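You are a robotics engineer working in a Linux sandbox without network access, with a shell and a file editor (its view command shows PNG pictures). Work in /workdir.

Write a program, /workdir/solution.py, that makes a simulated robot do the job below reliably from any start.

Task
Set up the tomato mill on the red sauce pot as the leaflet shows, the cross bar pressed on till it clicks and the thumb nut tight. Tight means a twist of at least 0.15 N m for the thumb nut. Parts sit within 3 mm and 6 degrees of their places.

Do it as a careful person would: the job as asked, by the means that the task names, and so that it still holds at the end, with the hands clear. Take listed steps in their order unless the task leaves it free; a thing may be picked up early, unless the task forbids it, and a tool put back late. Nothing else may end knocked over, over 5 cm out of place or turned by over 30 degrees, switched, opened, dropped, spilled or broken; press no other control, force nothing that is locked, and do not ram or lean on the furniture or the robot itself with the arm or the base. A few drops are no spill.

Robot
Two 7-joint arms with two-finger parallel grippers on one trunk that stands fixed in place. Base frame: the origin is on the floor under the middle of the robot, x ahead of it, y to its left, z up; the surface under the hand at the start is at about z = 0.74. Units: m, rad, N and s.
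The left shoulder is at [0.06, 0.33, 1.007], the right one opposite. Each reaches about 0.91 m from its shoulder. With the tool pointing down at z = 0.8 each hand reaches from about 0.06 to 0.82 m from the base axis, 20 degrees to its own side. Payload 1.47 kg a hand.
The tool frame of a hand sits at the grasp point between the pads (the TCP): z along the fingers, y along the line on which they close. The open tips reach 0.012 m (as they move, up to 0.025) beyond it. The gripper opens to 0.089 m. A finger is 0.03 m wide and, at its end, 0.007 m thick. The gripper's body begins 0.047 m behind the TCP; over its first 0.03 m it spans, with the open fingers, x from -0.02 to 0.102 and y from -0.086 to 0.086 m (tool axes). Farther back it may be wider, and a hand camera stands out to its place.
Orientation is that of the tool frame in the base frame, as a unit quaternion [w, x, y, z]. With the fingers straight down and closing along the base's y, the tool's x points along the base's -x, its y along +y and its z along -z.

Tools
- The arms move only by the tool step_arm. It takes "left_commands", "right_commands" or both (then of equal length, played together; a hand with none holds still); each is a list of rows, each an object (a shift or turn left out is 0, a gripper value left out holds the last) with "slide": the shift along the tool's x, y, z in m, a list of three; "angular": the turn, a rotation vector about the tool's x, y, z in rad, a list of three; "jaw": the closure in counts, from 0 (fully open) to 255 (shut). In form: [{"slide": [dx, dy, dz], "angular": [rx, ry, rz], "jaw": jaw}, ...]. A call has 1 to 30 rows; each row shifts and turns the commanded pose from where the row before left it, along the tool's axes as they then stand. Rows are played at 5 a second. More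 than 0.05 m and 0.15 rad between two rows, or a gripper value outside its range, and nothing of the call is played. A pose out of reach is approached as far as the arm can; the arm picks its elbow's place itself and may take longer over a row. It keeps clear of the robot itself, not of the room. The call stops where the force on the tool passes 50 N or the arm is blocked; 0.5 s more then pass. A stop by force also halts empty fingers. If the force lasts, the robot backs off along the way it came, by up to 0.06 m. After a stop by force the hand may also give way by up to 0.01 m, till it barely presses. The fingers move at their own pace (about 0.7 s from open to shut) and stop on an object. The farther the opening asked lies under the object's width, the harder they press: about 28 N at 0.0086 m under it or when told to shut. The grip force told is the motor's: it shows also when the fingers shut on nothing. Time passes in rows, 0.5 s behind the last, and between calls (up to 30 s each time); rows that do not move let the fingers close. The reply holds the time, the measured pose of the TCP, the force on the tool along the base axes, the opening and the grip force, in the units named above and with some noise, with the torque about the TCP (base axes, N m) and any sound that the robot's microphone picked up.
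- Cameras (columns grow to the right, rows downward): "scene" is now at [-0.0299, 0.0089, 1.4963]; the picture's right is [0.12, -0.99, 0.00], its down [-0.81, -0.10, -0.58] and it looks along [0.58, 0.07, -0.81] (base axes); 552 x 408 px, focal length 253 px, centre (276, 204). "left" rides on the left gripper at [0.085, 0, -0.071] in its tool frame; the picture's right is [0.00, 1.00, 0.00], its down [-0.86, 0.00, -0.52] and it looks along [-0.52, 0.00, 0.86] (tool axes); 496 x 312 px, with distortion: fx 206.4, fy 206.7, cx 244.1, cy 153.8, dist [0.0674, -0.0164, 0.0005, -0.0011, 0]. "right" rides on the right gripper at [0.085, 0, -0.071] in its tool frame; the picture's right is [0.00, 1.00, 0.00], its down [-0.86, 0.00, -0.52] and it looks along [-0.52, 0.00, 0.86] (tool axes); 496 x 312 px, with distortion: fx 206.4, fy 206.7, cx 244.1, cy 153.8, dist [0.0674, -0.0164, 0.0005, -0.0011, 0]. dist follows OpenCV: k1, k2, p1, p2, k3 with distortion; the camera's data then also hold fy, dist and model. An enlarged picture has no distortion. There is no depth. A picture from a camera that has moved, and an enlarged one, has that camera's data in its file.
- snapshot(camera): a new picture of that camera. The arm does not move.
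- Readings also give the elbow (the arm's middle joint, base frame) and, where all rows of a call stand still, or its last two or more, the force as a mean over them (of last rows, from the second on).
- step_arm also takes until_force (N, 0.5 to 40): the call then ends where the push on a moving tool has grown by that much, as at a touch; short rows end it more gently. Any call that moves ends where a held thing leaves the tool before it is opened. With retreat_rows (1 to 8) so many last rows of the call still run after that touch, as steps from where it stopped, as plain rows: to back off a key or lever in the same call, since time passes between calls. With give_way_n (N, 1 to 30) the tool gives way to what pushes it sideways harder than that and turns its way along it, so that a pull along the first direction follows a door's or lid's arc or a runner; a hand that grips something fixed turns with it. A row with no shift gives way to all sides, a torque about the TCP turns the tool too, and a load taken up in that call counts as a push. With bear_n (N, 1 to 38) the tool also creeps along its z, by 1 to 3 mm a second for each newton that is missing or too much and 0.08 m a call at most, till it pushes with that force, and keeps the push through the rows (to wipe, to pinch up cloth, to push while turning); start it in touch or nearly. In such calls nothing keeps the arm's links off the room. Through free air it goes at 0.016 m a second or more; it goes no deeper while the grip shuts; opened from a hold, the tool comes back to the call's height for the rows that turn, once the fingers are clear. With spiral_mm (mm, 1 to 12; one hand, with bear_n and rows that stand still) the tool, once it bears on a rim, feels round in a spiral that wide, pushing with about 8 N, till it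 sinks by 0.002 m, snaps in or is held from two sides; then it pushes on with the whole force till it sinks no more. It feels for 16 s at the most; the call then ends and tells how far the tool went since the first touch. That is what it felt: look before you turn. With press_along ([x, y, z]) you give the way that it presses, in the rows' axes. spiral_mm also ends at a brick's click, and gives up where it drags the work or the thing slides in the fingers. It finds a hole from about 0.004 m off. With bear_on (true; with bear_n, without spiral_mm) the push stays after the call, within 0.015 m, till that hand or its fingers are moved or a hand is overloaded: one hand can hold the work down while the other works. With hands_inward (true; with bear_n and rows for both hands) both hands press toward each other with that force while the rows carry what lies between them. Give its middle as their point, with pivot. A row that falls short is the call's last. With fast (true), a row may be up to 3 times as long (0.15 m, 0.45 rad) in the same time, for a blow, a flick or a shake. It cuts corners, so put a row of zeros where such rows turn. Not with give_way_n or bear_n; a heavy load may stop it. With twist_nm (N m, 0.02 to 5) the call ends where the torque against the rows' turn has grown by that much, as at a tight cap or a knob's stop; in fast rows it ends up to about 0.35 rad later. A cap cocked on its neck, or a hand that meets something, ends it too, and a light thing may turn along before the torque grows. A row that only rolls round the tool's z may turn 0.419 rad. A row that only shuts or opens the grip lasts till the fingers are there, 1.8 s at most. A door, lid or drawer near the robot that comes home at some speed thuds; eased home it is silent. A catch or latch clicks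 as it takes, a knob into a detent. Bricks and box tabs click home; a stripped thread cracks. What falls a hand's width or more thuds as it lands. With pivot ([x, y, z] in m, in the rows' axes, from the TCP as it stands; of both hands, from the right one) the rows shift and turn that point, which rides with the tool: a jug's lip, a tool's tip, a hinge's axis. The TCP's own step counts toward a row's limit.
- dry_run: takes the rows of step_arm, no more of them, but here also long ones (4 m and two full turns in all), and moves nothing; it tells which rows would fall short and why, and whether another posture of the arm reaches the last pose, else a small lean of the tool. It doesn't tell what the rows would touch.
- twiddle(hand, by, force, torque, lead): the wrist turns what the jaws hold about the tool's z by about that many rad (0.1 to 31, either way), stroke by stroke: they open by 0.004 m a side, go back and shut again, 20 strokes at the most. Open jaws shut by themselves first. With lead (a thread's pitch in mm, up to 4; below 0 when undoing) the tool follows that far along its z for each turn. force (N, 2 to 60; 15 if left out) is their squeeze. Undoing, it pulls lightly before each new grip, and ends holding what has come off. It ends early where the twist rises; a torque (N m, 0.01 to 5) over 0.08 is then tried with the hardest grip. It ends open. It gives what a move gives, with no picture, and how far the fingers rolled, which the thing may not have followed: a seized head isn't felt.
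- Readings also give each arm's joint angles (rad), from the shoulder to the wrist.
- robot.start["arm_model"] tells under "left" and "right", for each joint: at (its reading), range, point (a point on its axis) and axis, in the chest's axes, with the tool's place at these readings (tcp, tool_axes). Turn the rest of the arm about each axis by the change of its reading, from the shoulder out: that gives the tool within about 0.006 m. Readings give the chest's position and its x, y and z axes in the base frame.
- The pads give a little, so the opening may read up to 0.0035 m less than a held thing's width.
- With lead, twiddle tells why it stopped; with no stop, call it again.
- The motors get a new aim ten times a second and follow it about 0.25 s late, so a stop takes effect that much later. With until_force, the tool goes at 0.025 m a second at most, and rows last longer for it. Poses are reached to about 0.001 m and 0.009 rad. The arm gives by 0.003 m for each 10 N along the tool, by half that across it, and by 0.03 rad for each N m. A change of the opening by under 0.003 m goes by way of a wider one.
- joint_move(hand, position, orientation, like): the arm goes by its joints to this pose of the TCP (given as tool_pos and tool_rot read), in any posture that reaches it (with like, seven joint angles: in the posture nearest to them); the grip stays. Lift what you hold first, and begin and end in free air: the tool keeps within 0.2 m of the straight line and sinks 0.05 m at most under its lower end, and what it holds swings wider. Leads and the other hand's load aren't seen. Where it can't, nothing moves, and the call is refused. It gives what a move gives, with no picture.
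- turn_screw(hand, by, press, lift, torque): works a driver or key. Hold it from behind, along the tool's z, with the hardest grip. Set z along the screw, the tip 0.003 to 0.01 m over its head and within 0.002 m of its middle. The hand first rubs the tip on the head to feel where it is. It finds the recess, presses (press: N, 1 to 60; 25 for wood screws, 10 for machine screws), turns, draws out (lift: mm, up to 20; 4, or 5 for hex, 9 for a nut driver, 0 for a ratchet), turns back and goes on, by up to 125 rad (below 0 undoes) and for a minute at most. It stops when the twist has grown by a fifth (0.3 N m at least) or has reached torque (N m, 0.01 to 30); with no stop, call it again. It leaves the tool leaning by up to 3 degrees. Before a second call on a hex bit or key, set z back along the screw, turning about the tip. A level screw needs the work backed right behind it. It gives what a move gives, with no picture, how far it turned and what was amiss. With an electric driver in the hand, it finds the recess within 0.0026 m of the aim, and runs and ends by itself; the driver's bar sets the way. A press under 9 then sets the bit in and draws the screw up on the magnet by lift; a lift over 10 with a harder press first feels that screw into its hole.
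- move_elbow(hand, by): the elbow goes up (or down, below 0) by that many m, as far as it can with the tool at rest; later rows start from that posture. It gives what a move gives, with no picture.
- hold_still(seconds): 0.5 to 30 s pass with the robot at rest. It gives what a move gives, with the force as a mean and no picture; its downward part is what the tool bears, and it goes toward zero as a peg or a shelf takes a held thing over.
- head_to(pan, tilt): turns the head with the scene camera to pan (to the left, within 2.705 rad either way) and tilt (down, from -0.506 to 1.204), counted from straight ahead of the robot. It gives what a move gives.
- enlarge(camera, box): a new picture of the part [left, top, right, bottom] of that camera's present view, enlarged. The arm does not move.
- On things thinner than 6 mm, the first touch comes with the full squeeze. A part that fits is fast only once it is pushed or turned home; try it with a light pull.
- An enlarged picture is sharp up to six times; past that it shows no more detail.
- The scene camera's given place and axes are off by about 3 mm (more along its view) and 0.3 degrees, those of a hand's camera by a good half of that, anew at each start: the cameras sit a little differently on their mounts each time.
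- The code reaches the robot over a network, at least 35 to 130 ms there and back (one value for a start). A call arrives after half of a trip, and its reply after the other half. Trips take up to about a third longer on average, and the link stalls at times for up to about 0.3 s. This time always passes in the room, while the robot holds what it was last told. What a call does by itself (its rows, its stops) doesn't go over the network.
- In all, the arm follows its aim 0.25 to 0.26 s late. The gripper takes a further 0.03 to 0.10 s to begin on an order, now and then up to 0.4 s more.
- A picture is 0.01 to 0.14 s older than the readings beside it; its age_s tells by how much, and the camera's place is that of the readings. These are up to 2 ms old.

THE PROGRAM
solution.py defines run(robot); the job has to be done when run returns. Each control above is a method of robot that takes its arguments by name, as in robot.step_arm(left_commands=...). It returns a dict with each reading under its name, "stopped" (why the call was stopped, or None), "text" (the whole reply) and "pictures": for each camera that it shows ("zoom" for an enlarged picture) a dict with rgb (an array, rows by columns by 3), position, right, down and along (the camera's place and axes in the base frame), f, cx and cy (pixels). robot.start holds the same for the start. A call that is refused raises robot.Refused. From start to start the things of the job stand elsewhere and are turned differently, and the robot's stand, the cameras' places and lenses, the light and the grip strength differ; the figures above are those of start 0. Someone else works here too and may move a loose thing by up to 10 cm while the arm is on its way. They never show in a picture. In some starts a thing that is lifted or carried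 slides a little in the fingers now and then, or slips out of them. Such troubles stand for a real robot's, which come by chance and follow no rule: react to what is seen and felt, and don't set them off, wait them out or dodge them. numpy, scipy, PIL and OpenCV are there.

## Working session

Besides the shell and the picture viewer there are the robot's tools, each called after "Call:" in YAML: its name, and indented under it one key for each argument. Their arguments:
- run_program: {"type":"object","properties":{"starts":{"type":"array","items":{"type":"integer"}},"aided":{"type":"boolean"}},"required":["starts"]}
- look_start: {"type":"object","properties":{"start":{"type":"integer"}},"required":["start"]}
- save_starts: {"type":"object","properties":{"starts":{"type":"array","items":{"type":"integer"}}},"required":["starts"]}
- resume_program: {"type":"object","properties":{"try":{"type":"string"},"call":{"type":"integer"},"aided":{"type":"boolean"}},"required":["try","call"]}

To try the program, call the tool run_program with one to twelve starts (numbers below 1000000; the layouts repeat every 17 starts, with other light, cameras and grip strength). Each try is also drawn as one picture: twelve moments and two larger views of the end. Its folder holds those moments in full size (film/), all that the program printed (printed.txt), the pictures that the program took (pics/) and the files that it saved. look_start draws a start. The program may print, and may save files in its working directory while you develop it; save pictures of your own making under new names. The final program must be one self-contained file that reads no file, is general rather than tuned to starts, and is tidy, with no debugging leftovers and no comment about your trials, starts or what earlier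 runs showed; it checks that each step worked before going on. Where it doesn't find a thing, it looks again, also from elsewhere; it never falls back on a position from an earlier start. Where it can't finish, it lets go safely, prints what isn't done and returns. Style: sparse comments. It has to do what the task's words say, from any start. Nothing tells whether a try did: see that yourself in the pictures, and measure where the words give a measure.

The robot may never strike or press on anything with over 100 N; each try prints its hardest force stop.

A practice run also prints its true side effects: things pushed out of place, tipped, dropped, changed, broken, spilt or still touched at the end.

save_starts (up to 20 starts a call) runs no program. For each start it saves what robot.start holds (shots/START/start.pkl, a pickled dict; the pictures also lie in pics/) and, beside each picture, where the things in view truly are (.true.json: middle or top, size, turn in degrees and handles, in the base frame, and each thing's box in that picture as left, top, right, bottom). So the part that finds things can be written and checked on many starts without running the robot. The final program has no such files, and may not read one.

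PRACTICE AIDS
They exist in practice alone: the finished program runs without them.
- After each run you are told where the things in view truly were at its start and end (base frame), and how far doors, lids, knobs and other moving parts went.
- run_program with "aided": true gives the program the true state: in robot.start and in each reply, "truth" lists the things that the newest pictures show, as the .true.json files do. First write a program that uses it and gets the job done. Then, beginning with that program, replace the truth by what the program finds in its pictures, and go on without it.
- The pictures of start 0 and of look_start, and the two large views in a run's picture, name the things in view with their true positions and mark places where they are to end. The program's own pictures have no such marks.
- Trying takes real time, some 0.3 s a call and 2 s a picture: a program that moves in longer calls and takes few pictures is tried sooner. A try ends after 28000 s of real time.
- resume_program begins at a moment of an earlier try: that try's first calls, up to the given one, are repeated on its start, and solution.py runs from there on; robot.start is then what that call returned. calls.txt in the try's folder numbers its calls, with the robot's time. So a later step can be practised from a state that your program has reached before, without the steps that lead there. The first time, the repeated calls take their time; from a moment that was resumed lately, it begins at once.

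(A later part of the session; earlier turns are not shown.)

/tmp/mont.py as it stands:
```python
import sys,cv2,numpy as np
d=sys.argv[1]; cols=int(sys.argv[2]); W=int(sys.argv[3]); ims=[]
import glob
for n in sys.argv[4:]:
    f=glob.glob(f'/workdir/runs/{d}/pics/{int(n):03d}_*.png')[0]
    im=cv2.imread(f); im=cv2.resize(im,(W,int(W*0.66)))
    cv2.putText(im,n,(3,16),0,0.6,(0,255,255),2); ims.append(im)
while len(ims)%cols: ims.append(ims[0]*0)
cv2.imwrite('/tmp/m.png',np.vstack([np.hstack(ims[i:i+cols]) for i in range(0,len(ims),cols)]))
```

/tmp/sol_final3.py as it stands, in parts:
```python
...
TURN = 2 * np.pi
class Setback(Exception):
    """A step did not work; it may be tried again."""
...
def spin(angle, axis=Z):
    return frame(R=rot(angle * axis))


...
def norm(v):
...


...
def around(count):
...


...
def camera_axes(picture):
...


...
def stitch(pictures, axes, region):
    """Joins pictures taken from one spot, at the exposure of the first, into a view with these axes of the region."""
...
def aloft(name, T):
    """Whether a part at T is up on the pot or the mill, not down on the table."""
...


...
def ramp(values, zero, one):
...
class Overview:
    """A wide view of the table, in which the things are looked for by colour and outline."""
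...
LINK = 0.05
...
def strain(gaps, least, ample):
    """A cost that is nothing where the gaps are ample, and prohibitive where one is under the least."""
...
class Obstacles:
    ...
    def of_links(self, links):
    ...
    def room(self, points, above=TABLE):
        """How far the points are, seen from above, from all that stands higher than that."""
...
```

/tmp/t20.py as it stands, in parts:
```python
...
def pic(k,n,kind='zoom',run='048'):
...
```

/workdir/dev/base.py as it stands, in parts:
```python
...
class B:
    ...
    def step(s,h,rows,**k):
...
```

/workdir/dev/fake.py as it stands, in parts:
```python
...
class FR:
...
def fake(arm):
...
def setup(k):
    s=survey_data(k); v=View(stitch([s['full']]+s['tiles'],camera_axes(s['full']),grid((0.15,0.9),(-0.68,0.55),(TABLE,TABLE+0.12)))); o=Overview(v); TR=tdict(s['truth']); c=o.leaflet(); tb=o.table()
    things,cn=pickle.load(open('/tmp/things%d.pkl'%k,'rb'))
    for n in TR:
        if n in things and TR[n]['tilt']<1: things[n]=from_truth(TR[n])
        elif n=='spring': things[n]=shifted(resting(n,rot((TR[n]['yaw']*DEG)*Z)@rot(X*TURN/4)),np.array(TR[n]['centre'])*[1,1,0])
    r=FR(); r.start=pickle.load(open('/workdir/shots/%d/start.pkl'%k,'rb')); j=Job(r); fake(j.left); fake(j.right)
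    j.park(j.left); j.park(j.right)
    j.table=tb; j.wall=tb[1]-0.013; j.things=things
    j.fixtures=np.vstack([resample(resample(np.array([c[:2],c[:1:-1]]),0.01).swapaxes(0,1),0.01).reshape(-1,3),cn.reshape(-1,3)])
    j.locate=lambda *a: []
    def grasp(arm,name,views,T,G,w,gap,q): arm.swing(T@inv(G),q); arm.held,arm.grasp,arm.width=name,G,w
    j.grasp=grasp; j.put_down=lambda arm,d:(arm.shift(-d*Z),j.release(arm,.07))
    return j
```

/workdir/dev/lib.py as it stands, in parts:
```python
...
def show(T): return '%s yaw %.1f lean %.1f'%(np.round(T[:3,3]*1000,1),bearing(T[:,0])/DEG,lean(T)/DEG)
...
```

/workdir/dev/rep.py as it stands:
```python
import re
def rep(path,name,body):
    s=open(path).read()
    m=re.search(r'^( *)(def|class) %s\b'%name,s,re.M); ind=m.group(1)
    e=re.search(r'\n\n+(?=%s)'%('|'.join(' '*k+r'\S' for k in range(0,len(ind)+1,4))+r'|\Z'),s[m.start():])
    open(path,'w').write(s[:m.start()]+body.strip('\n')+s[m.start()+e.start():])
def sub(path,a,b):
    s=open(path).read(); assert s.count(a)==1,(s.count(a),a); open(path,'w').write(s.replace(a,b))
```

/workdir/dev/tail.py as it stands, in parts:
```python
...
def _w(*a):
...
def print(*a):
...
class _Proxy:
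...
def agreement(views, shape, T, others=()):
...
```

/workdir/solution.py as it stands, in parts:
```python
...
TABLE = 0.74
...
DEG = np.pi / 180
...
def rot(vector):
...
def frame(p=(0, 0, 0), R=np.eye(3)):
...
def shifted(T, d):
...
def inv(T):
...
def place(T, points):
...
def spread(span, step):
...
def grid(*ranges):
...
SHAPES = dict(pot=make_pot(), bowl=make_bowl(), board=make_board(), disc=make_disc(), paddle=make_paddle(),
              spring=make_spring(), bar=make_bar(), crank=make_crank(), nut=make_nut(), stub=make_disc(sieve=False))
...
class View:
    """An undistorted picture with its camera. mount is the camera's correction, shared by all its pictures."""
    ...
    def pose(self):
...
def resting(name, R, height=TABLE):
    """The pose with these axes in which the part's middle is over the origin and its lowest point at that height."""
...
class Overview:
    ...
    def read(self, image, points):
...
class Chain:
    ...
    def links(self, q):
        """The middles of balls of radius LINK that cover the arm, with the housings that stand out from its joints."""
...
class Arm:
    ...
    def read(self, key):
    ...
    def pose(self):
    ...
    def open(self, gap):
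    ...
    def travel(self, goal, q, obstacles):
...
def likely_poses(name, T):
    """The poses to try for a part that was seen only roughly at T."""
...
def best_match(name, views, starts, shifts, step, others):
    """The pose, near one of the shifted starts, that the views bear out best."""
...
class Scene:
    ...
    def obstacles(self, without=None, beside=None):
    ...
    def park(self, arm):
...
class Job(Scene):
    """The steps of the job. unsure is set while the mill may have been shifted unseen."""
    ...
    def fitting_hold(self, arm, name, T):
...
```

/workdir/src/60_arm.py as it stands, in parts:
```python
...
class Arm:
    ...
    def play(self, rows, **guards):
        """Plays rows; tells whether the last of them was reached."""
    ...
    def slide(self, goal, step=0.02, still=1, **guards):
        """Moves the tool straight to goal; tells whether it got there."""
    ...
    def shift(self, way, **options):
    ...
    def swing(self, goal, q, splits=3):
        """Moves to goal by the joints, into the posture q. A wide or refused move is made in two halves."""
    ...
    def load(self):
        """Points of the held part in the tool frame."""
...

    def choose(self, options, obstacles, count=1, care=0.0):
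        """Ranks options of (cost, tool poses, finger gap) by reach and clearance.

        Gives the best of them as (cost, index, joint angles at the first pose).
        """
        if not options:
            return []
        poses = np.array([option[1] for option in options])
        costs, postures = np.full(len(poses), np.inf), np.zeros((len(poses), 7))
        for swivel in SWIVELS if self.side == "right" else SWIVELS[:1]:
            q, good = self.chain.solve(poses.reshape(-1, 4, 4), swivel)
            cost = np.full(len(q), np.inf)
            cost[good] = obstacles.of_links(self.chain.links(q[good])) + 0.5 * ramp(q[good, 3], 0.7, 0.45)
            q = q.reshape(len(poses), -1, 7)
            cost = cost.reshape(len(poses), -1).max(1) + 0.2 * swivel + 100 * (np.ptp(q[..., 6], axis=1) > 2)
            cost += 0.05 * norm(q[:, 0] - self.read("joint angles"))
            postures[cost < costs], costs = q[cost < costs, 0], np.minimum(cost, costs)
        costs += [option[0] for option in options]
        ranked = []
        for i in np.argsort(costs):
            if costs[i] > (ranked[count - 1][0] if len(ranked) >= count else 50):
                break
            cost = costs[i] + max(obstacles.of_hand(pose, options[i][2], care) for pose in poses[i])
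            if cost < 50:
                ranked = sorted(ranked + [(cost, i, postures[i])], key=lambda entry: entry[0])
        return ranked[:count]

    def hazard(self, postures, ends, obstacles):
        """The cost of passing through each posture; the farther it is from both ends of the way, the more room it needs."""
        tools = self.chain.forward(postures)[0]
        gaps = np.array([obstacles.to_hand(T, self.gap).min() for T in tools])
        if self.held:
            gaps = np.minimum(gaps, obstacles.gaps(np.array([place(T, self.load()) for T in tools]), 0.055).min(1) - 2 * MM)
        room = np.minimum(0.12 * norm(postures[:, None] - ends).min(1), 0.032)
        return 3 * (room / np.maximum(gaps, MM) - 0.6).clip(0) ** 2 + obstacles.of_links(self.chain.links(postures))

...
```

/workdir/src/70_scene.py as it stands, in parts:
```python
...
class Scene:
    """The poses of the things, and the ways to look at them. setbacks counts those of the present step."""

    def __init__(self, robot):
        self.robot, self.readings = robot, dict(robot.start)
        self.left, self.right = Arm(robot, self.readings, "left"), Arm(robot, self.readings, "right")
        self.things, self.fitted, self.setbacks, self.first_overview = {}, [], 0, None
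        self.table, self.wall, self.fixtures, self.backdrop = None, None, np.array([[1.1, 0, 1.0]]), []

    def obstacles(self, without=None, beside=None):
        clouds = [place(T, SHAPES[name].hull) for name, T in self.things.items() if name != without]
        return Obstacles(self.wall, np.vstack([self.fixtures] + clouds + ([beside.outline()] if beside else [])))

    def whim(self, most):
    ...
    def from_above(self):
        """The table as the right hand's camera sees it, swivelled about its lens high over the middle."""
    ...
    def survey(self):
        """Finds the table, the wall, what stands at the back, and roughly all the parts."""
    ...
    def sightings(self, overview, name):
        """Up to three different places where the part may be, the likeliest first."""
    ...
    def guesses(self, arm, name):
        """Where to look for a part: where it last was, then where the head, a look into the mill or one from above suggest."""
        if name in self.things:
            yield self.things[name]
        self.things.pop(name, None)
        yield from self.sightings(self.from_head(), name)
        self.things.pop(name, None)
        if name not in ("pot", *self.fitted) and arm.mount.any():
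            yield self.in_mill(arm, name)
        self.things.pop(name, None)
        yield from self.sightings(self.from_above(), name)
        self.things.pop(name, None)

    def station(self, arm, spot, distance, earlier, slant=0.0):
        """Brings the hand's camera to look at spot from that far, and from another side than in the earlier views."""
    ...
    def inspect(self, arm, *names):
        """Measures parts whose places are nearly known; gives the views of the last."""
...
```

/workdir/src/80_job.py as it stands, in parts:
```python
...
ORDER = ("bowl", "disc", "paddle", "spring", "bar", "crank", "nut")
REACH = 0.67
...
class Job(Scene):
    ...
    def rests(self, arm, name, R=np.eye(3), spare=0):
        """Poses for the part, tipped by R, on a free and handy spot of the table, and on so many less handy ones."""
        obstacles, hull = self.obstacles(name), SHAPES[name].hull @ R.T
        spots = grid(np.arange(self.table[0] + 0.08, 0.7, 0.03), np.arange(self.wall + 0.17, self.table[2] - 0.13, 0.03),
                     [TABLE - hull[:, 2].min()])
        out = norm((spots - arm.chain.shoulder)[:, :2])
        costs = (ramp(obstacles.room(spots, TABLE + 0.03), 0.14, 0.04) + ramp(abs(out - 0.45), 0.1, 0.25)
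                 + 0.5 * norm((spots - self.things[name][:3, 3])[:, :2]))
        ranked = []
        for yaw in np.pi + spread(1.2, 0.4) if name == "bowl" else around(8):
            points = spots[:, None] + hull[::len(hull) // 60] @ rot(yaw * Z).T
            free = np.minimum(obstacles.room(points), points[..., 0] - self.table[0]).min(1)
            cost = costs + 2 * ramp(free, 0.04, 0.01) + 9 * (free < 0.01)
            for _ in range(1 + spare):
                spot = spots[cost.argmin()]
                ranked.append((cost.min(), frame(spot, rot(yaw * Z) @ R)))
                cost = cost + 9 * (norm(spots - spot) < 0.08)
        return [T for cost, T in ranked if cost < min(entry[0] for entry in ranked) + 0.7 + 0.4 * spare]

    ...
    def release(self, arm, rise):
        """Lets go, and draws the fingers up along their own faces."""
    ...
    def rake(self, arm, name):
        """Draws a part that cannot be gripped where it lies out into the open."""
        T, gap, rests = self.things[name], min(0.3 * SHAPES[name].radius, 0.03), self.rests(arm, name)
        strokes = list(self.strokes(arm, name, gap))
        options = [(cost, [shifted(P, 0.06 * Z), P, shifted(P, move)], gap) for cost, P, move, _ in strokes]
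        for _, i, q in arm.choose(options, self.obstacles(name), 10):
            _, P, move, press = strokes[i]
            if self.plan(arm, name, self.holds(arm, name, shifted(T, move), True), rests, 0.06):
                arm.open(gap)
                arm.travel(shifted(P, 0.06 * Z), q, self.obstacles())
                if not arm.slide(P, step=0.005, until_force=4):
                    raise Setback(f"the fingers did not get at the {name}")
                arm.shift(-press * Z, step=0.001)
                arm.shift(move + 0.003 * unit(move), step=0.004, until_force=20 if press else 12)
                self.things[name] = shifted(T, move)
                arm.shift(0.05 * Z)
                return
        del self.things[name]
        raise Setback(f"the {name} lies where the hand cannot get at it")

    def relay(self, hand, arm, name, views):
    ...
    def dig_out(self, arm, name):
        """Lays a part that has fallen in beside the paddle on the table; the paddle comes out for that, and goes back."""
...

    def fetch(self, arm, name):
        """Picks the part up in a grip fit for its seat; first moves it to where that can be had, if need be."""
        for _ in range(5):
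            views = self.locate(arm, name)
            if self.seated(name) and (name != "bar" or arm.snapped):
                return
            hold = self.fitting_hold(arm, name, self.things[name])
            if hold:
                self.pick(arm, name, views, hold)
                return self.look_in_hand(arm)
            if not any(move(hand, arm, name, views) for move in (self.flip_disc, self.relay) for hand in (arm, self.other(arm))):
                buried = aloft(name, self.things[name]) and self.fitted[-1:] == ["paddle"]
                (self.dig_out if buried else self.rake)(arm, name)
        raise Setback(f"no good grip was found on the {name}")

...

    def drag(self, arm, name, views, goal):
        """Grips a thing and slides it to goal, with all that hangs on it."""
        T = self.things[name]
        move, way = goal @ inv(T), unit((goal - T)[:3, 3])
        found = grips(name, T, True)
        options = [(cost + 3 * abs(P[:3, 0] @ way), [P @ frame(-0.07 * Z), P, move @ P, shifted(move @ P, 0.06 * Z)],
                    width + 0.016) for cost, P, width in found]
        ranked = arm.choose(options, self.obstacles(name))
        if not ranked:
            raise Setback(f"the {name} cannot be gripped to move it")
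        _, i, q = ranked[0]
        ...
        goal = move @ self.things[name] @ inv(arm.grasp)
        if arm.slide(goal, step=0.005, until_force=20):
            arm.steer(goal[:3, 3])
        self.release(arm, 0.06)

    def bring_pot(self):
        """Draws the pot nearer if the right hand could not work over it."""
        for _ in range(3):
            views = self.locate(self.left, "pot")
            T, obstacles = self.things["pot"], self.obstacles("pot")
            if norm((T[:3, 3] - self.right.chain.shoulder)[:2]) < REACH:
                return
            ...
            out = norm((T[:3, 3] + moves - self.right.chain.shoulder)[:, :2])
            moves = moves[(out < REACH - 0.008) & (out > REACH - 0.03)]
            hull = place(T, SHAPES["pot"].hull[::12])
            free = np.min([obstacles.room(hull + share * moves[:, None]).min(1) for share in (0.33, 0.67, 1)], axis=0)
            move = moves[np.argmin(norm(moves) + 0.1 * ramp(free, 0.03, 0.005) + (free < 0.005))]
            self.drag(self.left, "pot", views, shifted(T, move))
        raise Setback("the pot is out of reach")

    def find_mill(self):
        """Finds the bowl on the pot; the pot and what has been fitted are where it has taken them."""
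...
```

```bash
cd /workdir; ls runs/054_start346/pics | grep png | tail -34 | head -12 | tr '\n' ' '; python3 /tmp/mont.py 054_start346 4 370 $(ls runs/054_start346/pics | grep png | tail -30 | head -4 | cut -c1-3) 514 516 525 528; cat > /tmp/r346.py <<'E'
def run(robot):
    px = _Proxy(robot); job = Job(px); _J[:] = [job]
    job.park(job.left); job.park(job.right)
    job.wall, job.table = -0.6, (0.22, -0.59, 0.55)
    B = frame([0.554, -0.029, 0.804], rot(np.pi * Z))
    job.things = dict(pot=frame([0.554, -0.029, TABLE]), bowl=B, disc=shifted(B, 0.004 * Z), paddle=shifted(B, 0.007 * Z))
    job.fitted = ["bowl", "disc", "paddle"]
    job.fixtures = place(frame([0.46, 0.325, TABLE], rot(-33 * DEG * Z)), SHAPES["bowl"].hull)
    T = job.things["nut"] = np.array(NUT)
    arm = job.right
    T, grasp, width, gap, q = job.fitting_hold(arm, "nut", T)
    goal = T @ inv(grasp) @ frame(-0.07 * Z)
    _w(goal.round(3), q.round(2), arm.chain.limits.round(2).tolist(), arm.chain.links(q[None]).round(2))
    try:
        arm.travel(goal, q, job.obstacles())
    except Setback as e:
        print(e)
    _w(arm.pose.round(3), arm.read("joint angles"))
E
cat > /tmp/t23.py <<'E'
exec(open('/workdir/dev/fake.py').read()); __name__='x'
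exec(open('/tmp/t20.py').read().split('\n',1)[1])
m=np.zeros(6); v=[View(pic(346,n,run='054'),m) for n in (525,528)]
g=shifted(resting('nut',np.eye(3)),np.array([.304,.142,0]))
T=best_match('nut',v,likely_poses('nut',g),grid(spread(.009, 0.003), spread(.009, 0.003),[0, 0.004]),0.003,[])
print(show(T),T[:3,2],agreement(v,SHAPES['nut'],T),file=sys.stderr); print('NUT =',T.tolist())
E
export OMP_NUM_THREADS=1 OPENBLAS_NUM_THREADS=1; (cat src/*.py dev/tail.py; python3 /tmp/t23.py; cat /tmp/r346.py) > solution.py; python3 -m py_compile solution.py
```

```text
472_zoom.png 473_zoom.png 475_zoom.png 478_zoom.png 482_zoom.png 487_zoom.png 489_zoom.png 490_zoom.png 499_zoom.png 502_zoom.png 504_zoom.png 505_zoom.png [309.2 134.3 753.3] yaw -140.9 lean 85.6 [-0.6285  0.774   0.0772] [0.4365 0.6518]
```

Call:
run_program:
  starts: [346]
  aided: true

```text
start 346: the program ran to its end; ended at 15 s after 10 calls; force stops 0; side effects: none; picture: runs/055_start346/film.png
truly, at the start (base frame, m): sauce pot middle [0.554, -0.029, 0.79], turned -1.0 degrees; mill bowl middle [0.503, 0.296, 0.788], turned -123.0 degrees; sieve disc middle [0.489, -0.217, 0.751], turned -33.0 degrees; mill paddle middle [0.625, -0.427, 0.8], turned -166.0 degrees; coil spring middle [0.676, -0.145, 0.757], turned 6.0 degrees; mill crank middle [0.476, -0.414, 0.765], turned -113.0 degrees; cross bar middle [0.537, -0.542, 0.744], turned 179.0 degrees; thumb nut middle [0.286, -0.394, 0.75], turned 163.0 degrees; tomato mill leaflet middle [0.839, 0.022, 0.873], turned -93.0 degrees; drying board middle [0.649, -0.289, 0.754], turned -96.0 degrees
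truly, at the end (base frame, m): sauce pot middle [0.554, -0.029, 0.79], turned -1.0 degrees; mill bowl middle [0.503, 0.296, 0.788], turned -123.0 degrees; sieve disc middle [0.489, -0.217, 0.751], turned -33.0 degrees; mill paddle middle [0.625, -0.427, 0.8], turned -166.0 degrees; coil spring middle [0.676, -0.145, 0.757], turned 6.0 degrees; mill crank middle [0.476, -0.414, 0.765], turned -113.0 degrees; cross bar middle [0.537, -0.542, 0.744], turned 179.0 degrees; thumb nut middle [0.286, -0.394, 0.75], turned 163.0 degrees
```

```bash
cut -c1-330 /workdir/runs/055_start346/log.txt
```

```text
    #1 joint_move l t3.6 p[299.5, 420.4, 1280.4] F[-0.6, -0.1, -0.3] M[-0.01, -0.01, 0.02] gap 88.7 q3 0.01 
    #2 step_arm r t4.9 p[418.8, -290.6, 1066.9] F[0.7, -0.8, -1.0] M[0.01, 0.01, -0.02] gap 88.8 q3 0.80 
    #3 joint_move r t8.9 p[300.0, -310.7, 1299.8] F[1.3, 0.1, -0.5] M[0.01, 0.02, 0.01] gap 88.8 q3 0.02 
9 PLAN nut  tilt 56 pitch 30 yaw -51 gap 40 q [ 1.49  1.15  0.    0.86 -0.64  1.87  2.43] cpu0
9 [[ 0.356 -0.776  0.52   0.257]
 [-0.439 -0.63  -0.64   0.198]
 [ 0.825  0.    -0.565  0.813]
 [ 0.     0.     0.     1.   ]] [ 1.49  1.15  0.    0.86 -0.64  1.87  2.43] [[-3.05, 3.05], [-2.02, 2.06], [-3.05, 3.05], [-0.05, 3.16], [-3.05, 3.05], [-1.66, 3.11], [-3.05, 3.05]] [[[ 0.08 -0.06  1.13]
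  [ 0.08 -0.04  1.08]
  [ 0.12 -0.04  1.08]
  [ 0.16 -0.05  1.08]
  [ 0.11  0.3   1.  ]
  [ 0.1   0.21  1.04]
  [ 0.1   0.16  1.06]
  [ 0.1   0.12  1.09]
  [ 0.17  0.31  1.04]
  [ 0.14  0.25  1.05]
  [ 0.18  0.29  0.9 ]
  [ 0.15  0.33  0.93]
  [ 0.12  0.37  0.97]]]
9 REFUSED joint_move it found no way there; nothing moved
    #4 joint_move r t12.0 p[448.9, -59.4, 1118.7] F[1.3, 0.8, 0.3] M[0.0, 0.0, -0.05] gap 88.8 q3 0.02 
12 REFUSED joint_move it found no way there; nothing moved
    #5 joint_move r t13.6 p[392.0, 97.9, 975.5] F[-1.3, -0.9, 1.4] M[0.01, -0.01, 0.03] gap 88.8 q3 0.02 
14 REFUSED joint_move it found no way there; nothing moved
    #6 joint_move r t14.9 p[331.6, 157.6, 895.6] F[0.1, -0.3, -0.3] M[-0.05, 0.0, 0.01] gap 88.8 q3 -0.01 
15 REFUSED joint_move it found no way there; nothing moved
15 >>> the right arm did not get where it was sent
15 [[ 0.54  -0.772  0.335  0.332]
 [-0.435 -0.597 -0.674  0.158]
 [ 0.721  0.218 -0.658  0.896]
 [ 0.     0.     0.     1.   ]] [ 1.314  0.955 -0.01   0.932 -0.55   1.908  2.115]
```

View /tmp/m.png

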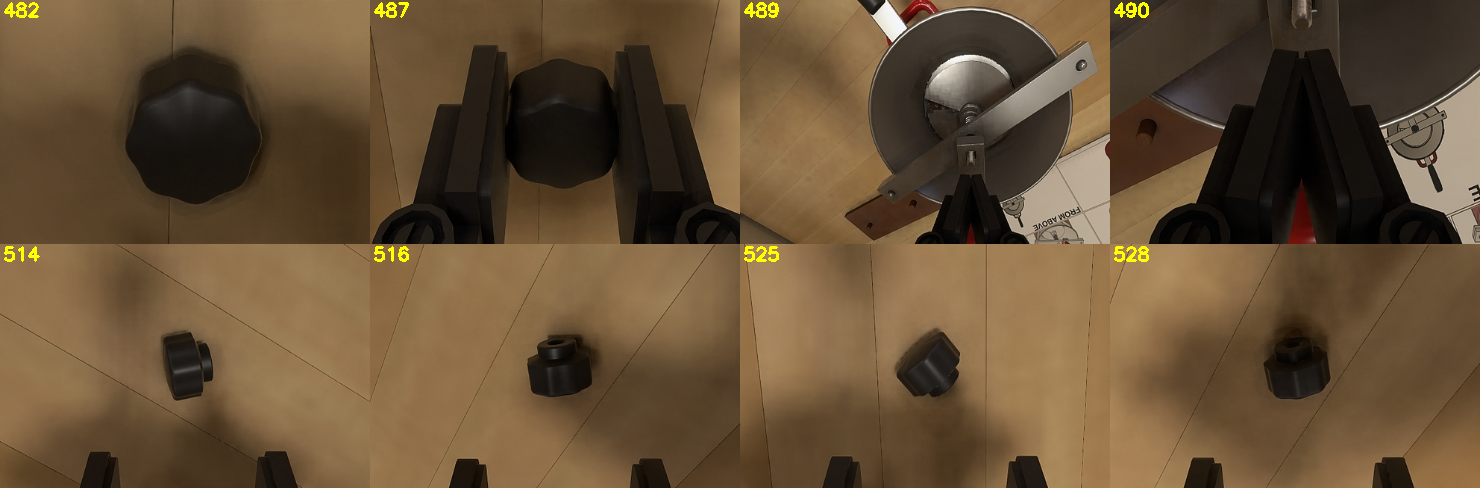

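```bash
cd /workdir; cp -r src /tmp/src_bak7; cat > /tmp/e3.py <<'E'
exec(open('dev/rep.py').read())
J='src/80_job.py'; A='src/60_arm.py'; C='src/70_scene.py'
sub(A,'''    def choose(self, options''','''    def crowding(self, postures, obstacles):
        """For each posture, the cost of the links' nearness to the room and to the column of the other arm."""
        links = self.chain.links(postures)
        apart = norm((links - self.chain.shoulder * [1, -1, 1])[..., :2]).min(-1, keepdims=True)
        return obstacles.of_links(links) + strain(apart - 2 * LINK, 0.03, 0.08)

    def choose(self, options''')
sub(A,'obstacles.of_links(self.chain.links(q[good]))','self.crowding(q[good], obstacles)')
sub(A,'obstacles.of_links(self.chain.links(postures))','self.crowding(postures, obstacles)')
sub(C,'''    def obstacles(self, without=None, beside=None):
        clouds = [place(T, SHAPES[name].hull) for name, T in self.things.items() if name != without]''','''    def obstacles(self, *without, beside=None):
        clouds = [place(T, SHAPES[name].hull) for name, T in self.things.items() if name not in without]''')
sub(C,'''        self.things, self.fitted, self.setbacks, self.first_overview = {}, [], 0, None
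''','''        self.things, self.doubted, self.fitted, self.setbacks, self.first_overview = {}, {}, [], 0, None
''')
sub(C,'''    """The poses of the things, and the ways to look at them. setbacks counts those of the present step."""
''','''    """The poses of the things, and the ways to look at them.

    doubted holds poses at which a part was seen but could not be had; setbacks counts those of the present step.
    """
''')
sub(C,'''        yield from self.sightings(self.from_above(), name)
''','''        yield from self.sightings(self.from_above(), name)
        if name in self.doubted:
            yield self.doubted[name]
''')
sub(J,'''        """Draws a part that cannot be gripped where it lies out into the open."""''','''        """Draws a part that cannot be gripped where it lies out into the open; tells whether it could."""''')
sub(J,'''                arm.shift(0.05 * Z)
                return
        del self.things[name]
        raise Setback(f"the {name} lies where the hand cannot get at it")
''','''                arm.shift(0.05 * Z)
                return True
        return False
''')
sub(J,'''    def fetch(self, arm, name):''','''    def make_room(self, spot):
        """Slides the pot away from spot by drawing the bowl, whose hooks take it along once their play is used up."""
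        foot, moves = self.things["pot"][:3, 3], grid(spread(0.12, 0.01), spread(0.12, 0.01), [0])
        farther = norm((foot + moves - spot)[:, :2]) > norm((foot - spot)[:2]) + 0.05
        move = self.freest(moves[farther & (norm((foot + moves - self.right.chain.shoulder)[:, :2]) < REACH)])
        views, self.unsure = self.inspect(self.left, "bowl"), True
        moved = {name: shifted(self.things[name], move) for name in ("pot", *self.fitted)}
        self.drag(self.left, "bowl", views, moved["bowl"], play=0.007)
        self.things.update(moved)
        self.find_mill()

    def uncover(self, arm, name):
        """Clears the way to a part that neither hand can grip."""
        spot, up = place(self.things[name], SHAPES[name].centre), aloft(name, self.things[name])
        if up and self.fitted[-1:] == ["paddle"]:
            self.dig_out(arm, name)
        elif not self.rake(arm, name):
            if up or not self.fitted or norm((spot - self.things["pot"][:3, 3])[:2]) > 0.2:
                self.doubted[name] = self.things.pop(name)
                raise Setback(f"the {name} lies where the hand cannot get at it")
            self.make_room(spot)

    def fetch(self, arm, name):''')
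sub(J,'''                buried = aloft(name, self.things[name]) and self.fitted[-1:] == ["paddle"]
                (self.dig_out if buried else self.rake)(arm, name)
''','''                self.uncover(arm, name)
''')
sub(J,'''    def drag(self, arm, name, views, goal):
        """Grips a thing and slides it to goal, with all that hangs on it."""''','''    def drag(self, arm, name, views, goal, play=0.0):
        """Grips a thing and slides it to goal, with all that hangs on it; first past goal by play."""''')
sub(J,'''        if arm.slide(goal, step=0.005, until_force=20):
            arm.steer''','''        if play:
            arm.slide(shifted(goal, play * way), step=0.005, until_force=20)
        if arm.slide(goal, step=0.005, until_force=20):
            arm.steer''')
sub(J,'''    def bring_pot(self):''','''    def freest(self, moves):
        """The shortest of the moves by which the pot can slide without meeting anything."""
        obstacles, hull = self.obstacles("pot", *self.fitted), place(self.things["pot"], SHAPES["pot"].hull[::12])
        free = np.min([obstacles.room(hull + share * moves[:, None]).min(1) for share in (0.33, 0.67, 1)], axis=0)
        return moves[np.argmin(norm(moves) + 0.1 * ramp(free, 0.03, 0.005) + (free < 0.005))]

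    def bring_pot(self):''')
sub(J,'''            T, obstacles = self.things["pot"], self.obstacles("pot")
''','''            T = self.things["pot"]
''')
sub(J,'''            moves = moves[(out < REACH - 0.008) & (out > REACH - 0.03)]
            hull = place(T, SHAPES["pot"].hull[::12])
            free = np.min([obstacles.room(hull + share * moves[:, None]).min(1) for share in (0.33, 0.67, 1)], axis=0)
            move = moves[np.argmin(norm(moves) + 0.1 * ramp(free, 0.03, 0.005) + (free < 0.005))]
''','''            move = self.freest(moves[(out < REACH - 0.008) & (out > REACH - 0.03)])
''')
E
python3 /tmp/e3.py; grep -n "obstacles(" src/*.py | grep -v "self.obstacles(name)\|self.obstacles()" | cut -c1-150; sed -n 180,200p runs/054_start343/calls.txt | tr '\n' '|'
cat > /tmp/t24.py <<'E'
exec(open('/workdir/dev/fake.py').read()); __name__='x'
exec(open('/tmp/t20.py').read().split('\n',1)[1])
k=int(sys.argv[1])
r=FR(); r.start=pickle.load(open('/workdir/shots/%d/start.pkl'%(k%17),'rb')); j=Job(r); fake(j.left); fake(j.right); j.park(j.left); j.park(j.right)
def ov(k,n):
    whole=pic(k,n,'scene','054'); region=grid((0.15, 0.9), (-0.68, 0.55), (TABLE, TABLE + 0.12))
    return Overview(View(stitch([whole]+[pic(k,n+i,run='054') for i in range(1,9)],camera_axes(whole),region)))
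n0=int(sorted(glob.glob(f'/workdir/runs/054_start{k}/pics/*_scene.png'))[1][-13:-10])
j.from_head=lambda: ov(k,n0); j.survey(); t=time.time()
if k==343:
    B=frame([0.641,-0.024,0.804],rot(177*DEG*Z)); name='spring'
    j.things.update(pot=frame([.641,-.024,TABLE],rot(-3*DEG*Z)),bowl=B,disc=shifted(B,.004*Z),paddle=shifted(B,.007*Z)); j.fitted=['bowl','disc','paddle']
    m=np.zeros(6); v=[View(pic(k,n,run='054'),m) for n in (204,206)]
    j.things['paddle']=best_match('paddle',v,[j.things['paddle']@spin(a) for a in around(90)],grid(spread(.004,.002),spread(.004,.002),[0]),.002,[(SHAPES['bowl'],B)])
else:
    B=frame([0.554,-0.029,0.804],rot(179*DEG*Z)); name='nut'
    j.things.update(bowl=B,disc=shifted(B,.004*Z),paddle=shifted(B,.007*Z),spring=shifted(B,.05*Z),bar=shifted(B,.084*Z)@spin(TURN/4),crank=frame([.554,-.029,.906],rot(-33*DEG*Z))); j.fitted=list(ORDER[:-1])
    j.things['nut']=shifted(resting('nut',rot(-141*DEG*Z)@rot(86*DEG*X)),np.array([.304,.142,0]))
for n,T in j.things.items(): print(n,show(T))
pickle.dump({q:getattr(j,q) for q in ('things','fitted','table','wall','fixtures','backdrop')},open('/tmp/st%d.pkl'%k,'wb'))
def grasp(arm,name,views,T,G,w,gap,q,least=0):
    P=T@inv(G); print('grasp',name,arm.side,P[:3,3],'z',P[:3,2],'y',P[:3,1],round(time.time()-t)); arm.swing(P,q); arm.held,arm.grasp,arm.width=name,G,w
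def put_down(arm,d):
    arm.shift(-d*Z); j.release(arm,.07); print('put',show(j.things[name]),time.time()-t)
j.grasp=grasp; j.put_down=put_down; j.locate=j.inspect=lambda *a: []; j.look_in_hand=lambda a: None
j.fetch(j.right,name); print('done',time.time()-t,show(j.things['pot']))
E
export OMP_NUM_THREADS=1 OPENBLAS_NUM_THREADS=1; (timeout 200 python3 /tmp/t24.py 343 > /tmp/o1 2>&1 & timeout 200 python3 /tmp/t24.py 346 > /tmp/o2 2>&1; wait); cat /tmp/o1 /tmp/o2
```

```text
src/70_scene.py:73:    def obstacles(self, *without, beside=None):
src/70_scene.py:230:        obstacles, options = self.obstacles(arm.held), []
src/80_job.py:173:        obstacles, stop = self.obstacles(arm.held), arm.taken
src/80_job.py:353:        giver, taker, obstacles = self.right, self.left, self.obstacles("bar")
src/80_job.py:465:        obstacles, hull = self.obstacles("pot", *self.fitted), place(self.things["pot"], SHAPES["pot"].hull[::12])
src/80_job.py:516:        arm, obstacles = self.right, self.obstacles("nut")
src/80_job.py:531:        arm, obstacles = self.left, self.obstacles(beside=self.right)
180 254.6 s enlarge|181 256.5 s joint_move|182 256.5 s enlarge|183 259.0 s joint_move|184 259.1 s enlarge|185 261.6 s joint_move|186 262.5 s joint_move|187 262.6 s enlarge|188 271.4 s step_arm|189 273.7 s joint_move|190 274.8 s head_to|191 274.8 s snapshot|192 274.9 s enlarge|193 274.9 s enlarge|194 275.0 s enlarge|195 275.1 s enlarge|196 275.1 s enlarge|197 275.2 s enlarge|198 275.3 s enlarge|199 275.3 s enlarge|200 279.1 s joint_move|pot [641. -24. 740.] yaw -3.0 lean 0.0
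bowl [641. -24. 804.] yaw 177.0 lean 0.0
board [ 682.8 -230.2  740. ] yaw -88.2 lean 0.0
disc [641. -24. 808.] yaw 177.0 lean 0.0
paddle [641.8 -25.6 809.7] yaw -61.6 lean 0.3
bar [ 635.4 -462.2  740. ] yaw 163.8 lean 0.0
crank [426.  -71.4 740. ] yaw 84.7 lean 0.0
nut [ 796.1 -339.7  753. ] yaw -117.2 lean 90.1
spring [762.2 -91.9 748.3] yaw -97.4 lean 90.5
grasp bowl left [0.5798 0.0465 0.8794] z [ 0.0808 -0.4765 -0.8754] y [ 0.6064 -0.6735  0.4226] 2
grasp spring right [ 0.7445 -0.0975  0.7705] z [ 0.0982  0.7003 -0.7071] y [ 0.9915 -0.1295  0.0094] 4
put [ 584.  -306.   748.5] yaw -97.4 lean 90.5 5.8275275230407715
grasp spring right [ 0.5475 -0.3012  0.7673] z [ 0.8634 -0.1128 -0.4918] y [-0.1295 -0.9916  0.    ] 6
done 6.051101446151733 [621.  36. 740.] yaw -3.0 lean 0.0
pot [553.  -27.7 740. ] yaw 179.2 lean 0.1
bowl [554. -29. 804.] yaw 179.0 lean 0.0
board [ 645.1 -288.   740. ] yaw -96.2 lean 0.0
disc [554. -29. 808.] yaw 179.0 lean 0.0
paddle [554. -29. 811.] yaw 179.0 lean 0.0
bar [554. -29. 888.] yaw -91.0 lean 0.0
crank [554. -29. 906.] yaw -33.0 lean 0.0
nut [310.  134.6 752.5] yaw -141.0 lean 86.0
spring [554. -29. 854.] yaw 179.0 lean 0.0
grasp nut right [0.3027 0.153  0.7761] z [ 0.2717 -0.6263 -0.7307] y [-0.7393 -0.6219  0.2582] 4
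put [256.  181.  752.5] yaw -6.0 lean 86.0 5.329770565032959
grasp nut right [0.2534 0.1562 0.7724] z [ 0.0867  0.8245 -0.5592] y [ 0.9945 -0.1045  0.    ] 5
done 5.417624235153198 [553.  -27.7 740. ] yaw 179.2 lean 0.1
```

```bash
cd /workdir; python3 - <<'E'
exec(open('dev/rep.py').read())
J='src/80_job.py'
sub(J,'''                 + 0.5 * norm((spots - self.things[name][:3, 3])[:, :2]))
''','''                 + 0.5 * norm((spots - self.things[name][:3, 3])[:, :2])
                 + 0.5 * ramp(abs(spots[:, 1] - arm.chain.shoulder[1]), 0.35, 0.5))
''')
import pickle,numpy as np
s=pickle.load(open('/tmp/st343.pkl','rb')); T=np.eye(4); T[:3,3]=[.73,-.092,.74]; s['things']['spring']=T; pickle.dump(s,open('/tmp/st343.pkl','wb'))
E
python3 dev/res.py /tmp/st343.pkl $((343%17)) 'job.first_overview = job.from_head(); job.left.mount[0] = 1e-6; job.locate(job.right, "bowl"); job.setbacks = 0; job.fetch(job.right, "spring")'; python3 -m py_compile solution.py
```

```text
(no output)
```

Call:
resume_program:
  try: "054_start343"
  call: 189
  aided: true

```text
start 343: the program crashed; ended at 315 s after 31 calls; force stops 0; side effects: none; picture: runs/056_start343/film.png
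truly, at the start (base frame, m): sauce pot middle [0.616, 0.065, 0.79], turned -3.0 degrees; mill bowl middle [0.673, 0.363, 0.788], turned -55.0 degrees; sieve disc middle [0.528, -0.174, 0.751], turned 13.0 degrees; mill paddle middle [0.648, -0.401, 0.8], turned -93.0 degrees; coil spring middle [0.73, -0.092, 0.757], turned 43.0 degrees; mill crank middle [0.424, -0.035, 0.765], turned 85.0 degrees; cross bar middle [0.632, -0.466, 0.744], turned -16.0 degrees; thumb nut middle [0.783, -0.338, 0.75], turned -44.0 degrees
truly, at the end (base frame, m): sauce pot middle [0.641, -0.024, 0.79], turned -3.0 degrees; mill bowl middle [0.588, -0.021, 0.852], turned 87.0 degrees; sieve disc middle [0.641, -0.025, 0.819], turned -109.0 degrees; mill paddle middle [0.641, -0.024, 0.871], turned -61.0 degrees; mill crank middle [0.424, -0.035, 0.765], turned 85.0 degrees; cross bar middle [0.632, -0.466, 0.744], turned -16.0 degrees; thumb nut middle [0.783, -0.338, 0.75], turned -44.0 degrees; drying board middle [0.678, -0.233, 0.754], turned -88.0 degrees; tomato mill leaflet middle [0.974, 0.02, 0.873], turned -90.0 degrees
Traceback (most recent call last):
  File "solution.py", line 2285, in run
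    job.first_overview = job.from_head(); job.left.mount[0] = 1e-6; job.locate(job.right, "bowl"); job.setbacks = 0; job.fetch(job.right, "spring")
                                                                                                                     ~~~~~~~~~^^^^^^^^^^^^^^^^^^^^^
  File "solution.py", line 1801, in fetch
    self.uncover(arm, name)
    ~~~~~~~~~~~~^^^^^^^^^^^
  File "solution.py", line 1788, in uncover
    self.make_room(spot)
    ~~~~~~~~~~~~~~^^^^^^
  File "solution.py", line 1775, in make_room
    self.drag(self.left, "bowl", views, moved["bowl"], play=0.007)
    ~~~~~~~~~^^^^^^^^^^^^^^^^^^^^^^^^^^^^^^^^^^^^^^^^^^^^^^^^^^^^^
  File "solution.py", line 2175, in g
    t = time.process_time(); ctx = before(self, *a, **k) if before else None
                                   ~~~~~~^^^^^^^^^^^^^^^
TypeError: <lambda>() got an unexpected keyword argument 'play'
```

```bash
cut -c1-200 /workdir/runs/056_start343/log.txt | grep -v "HOLDS" | grep -v "joint_move r"
```

```text
    #1 head_to r t275.0 p[299.7, -309.6, 1300.2] F[0.3, 0.0, 0.0] M[-0.01, 0.02, -0.01] gap 22.5 q3 -0.00 
292 MATCH#0 bowl ok [0.84 0.8  0.72 0.58] (640.1,-23.8,804.0) y177.2 l0.1 ERR(0.2,-0.2,0.1) dy0.2 tilt0 cpu4 [-1.2  0.8  2.6 -1.3  1.3  0.8]
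303 MATCH#1 spring ok [0.59 0.43] (729.5,-91.8,740.1) y-16.1 l0.0 ERR(-0.3,0.2,-0.1) dy0.0 tilt0 cpu1 
303 -- rake spring call 24
    #26 joint_move l t311.4 p[650.5, 14.5, 1060.9] F[-0.1, -0.1, -1.1] M[0.02, 0.0, 0.02] gap 16.1 q3 0.02 
    #28 joint_move l t314.8 p[602.9, 4.7, 1061.5] F[0.1, -0.4, 0.9] M[0.01, 0.0, -0.01] gap 16.1 q3 0.05 
315 MATCH#2 bowl ok [0.71 0.57] (638.7,-21.8,807.2) y177.5 l2.0 ERR(0.1,1.7,1.3) dy0.5 tilt0 cpu1 
```

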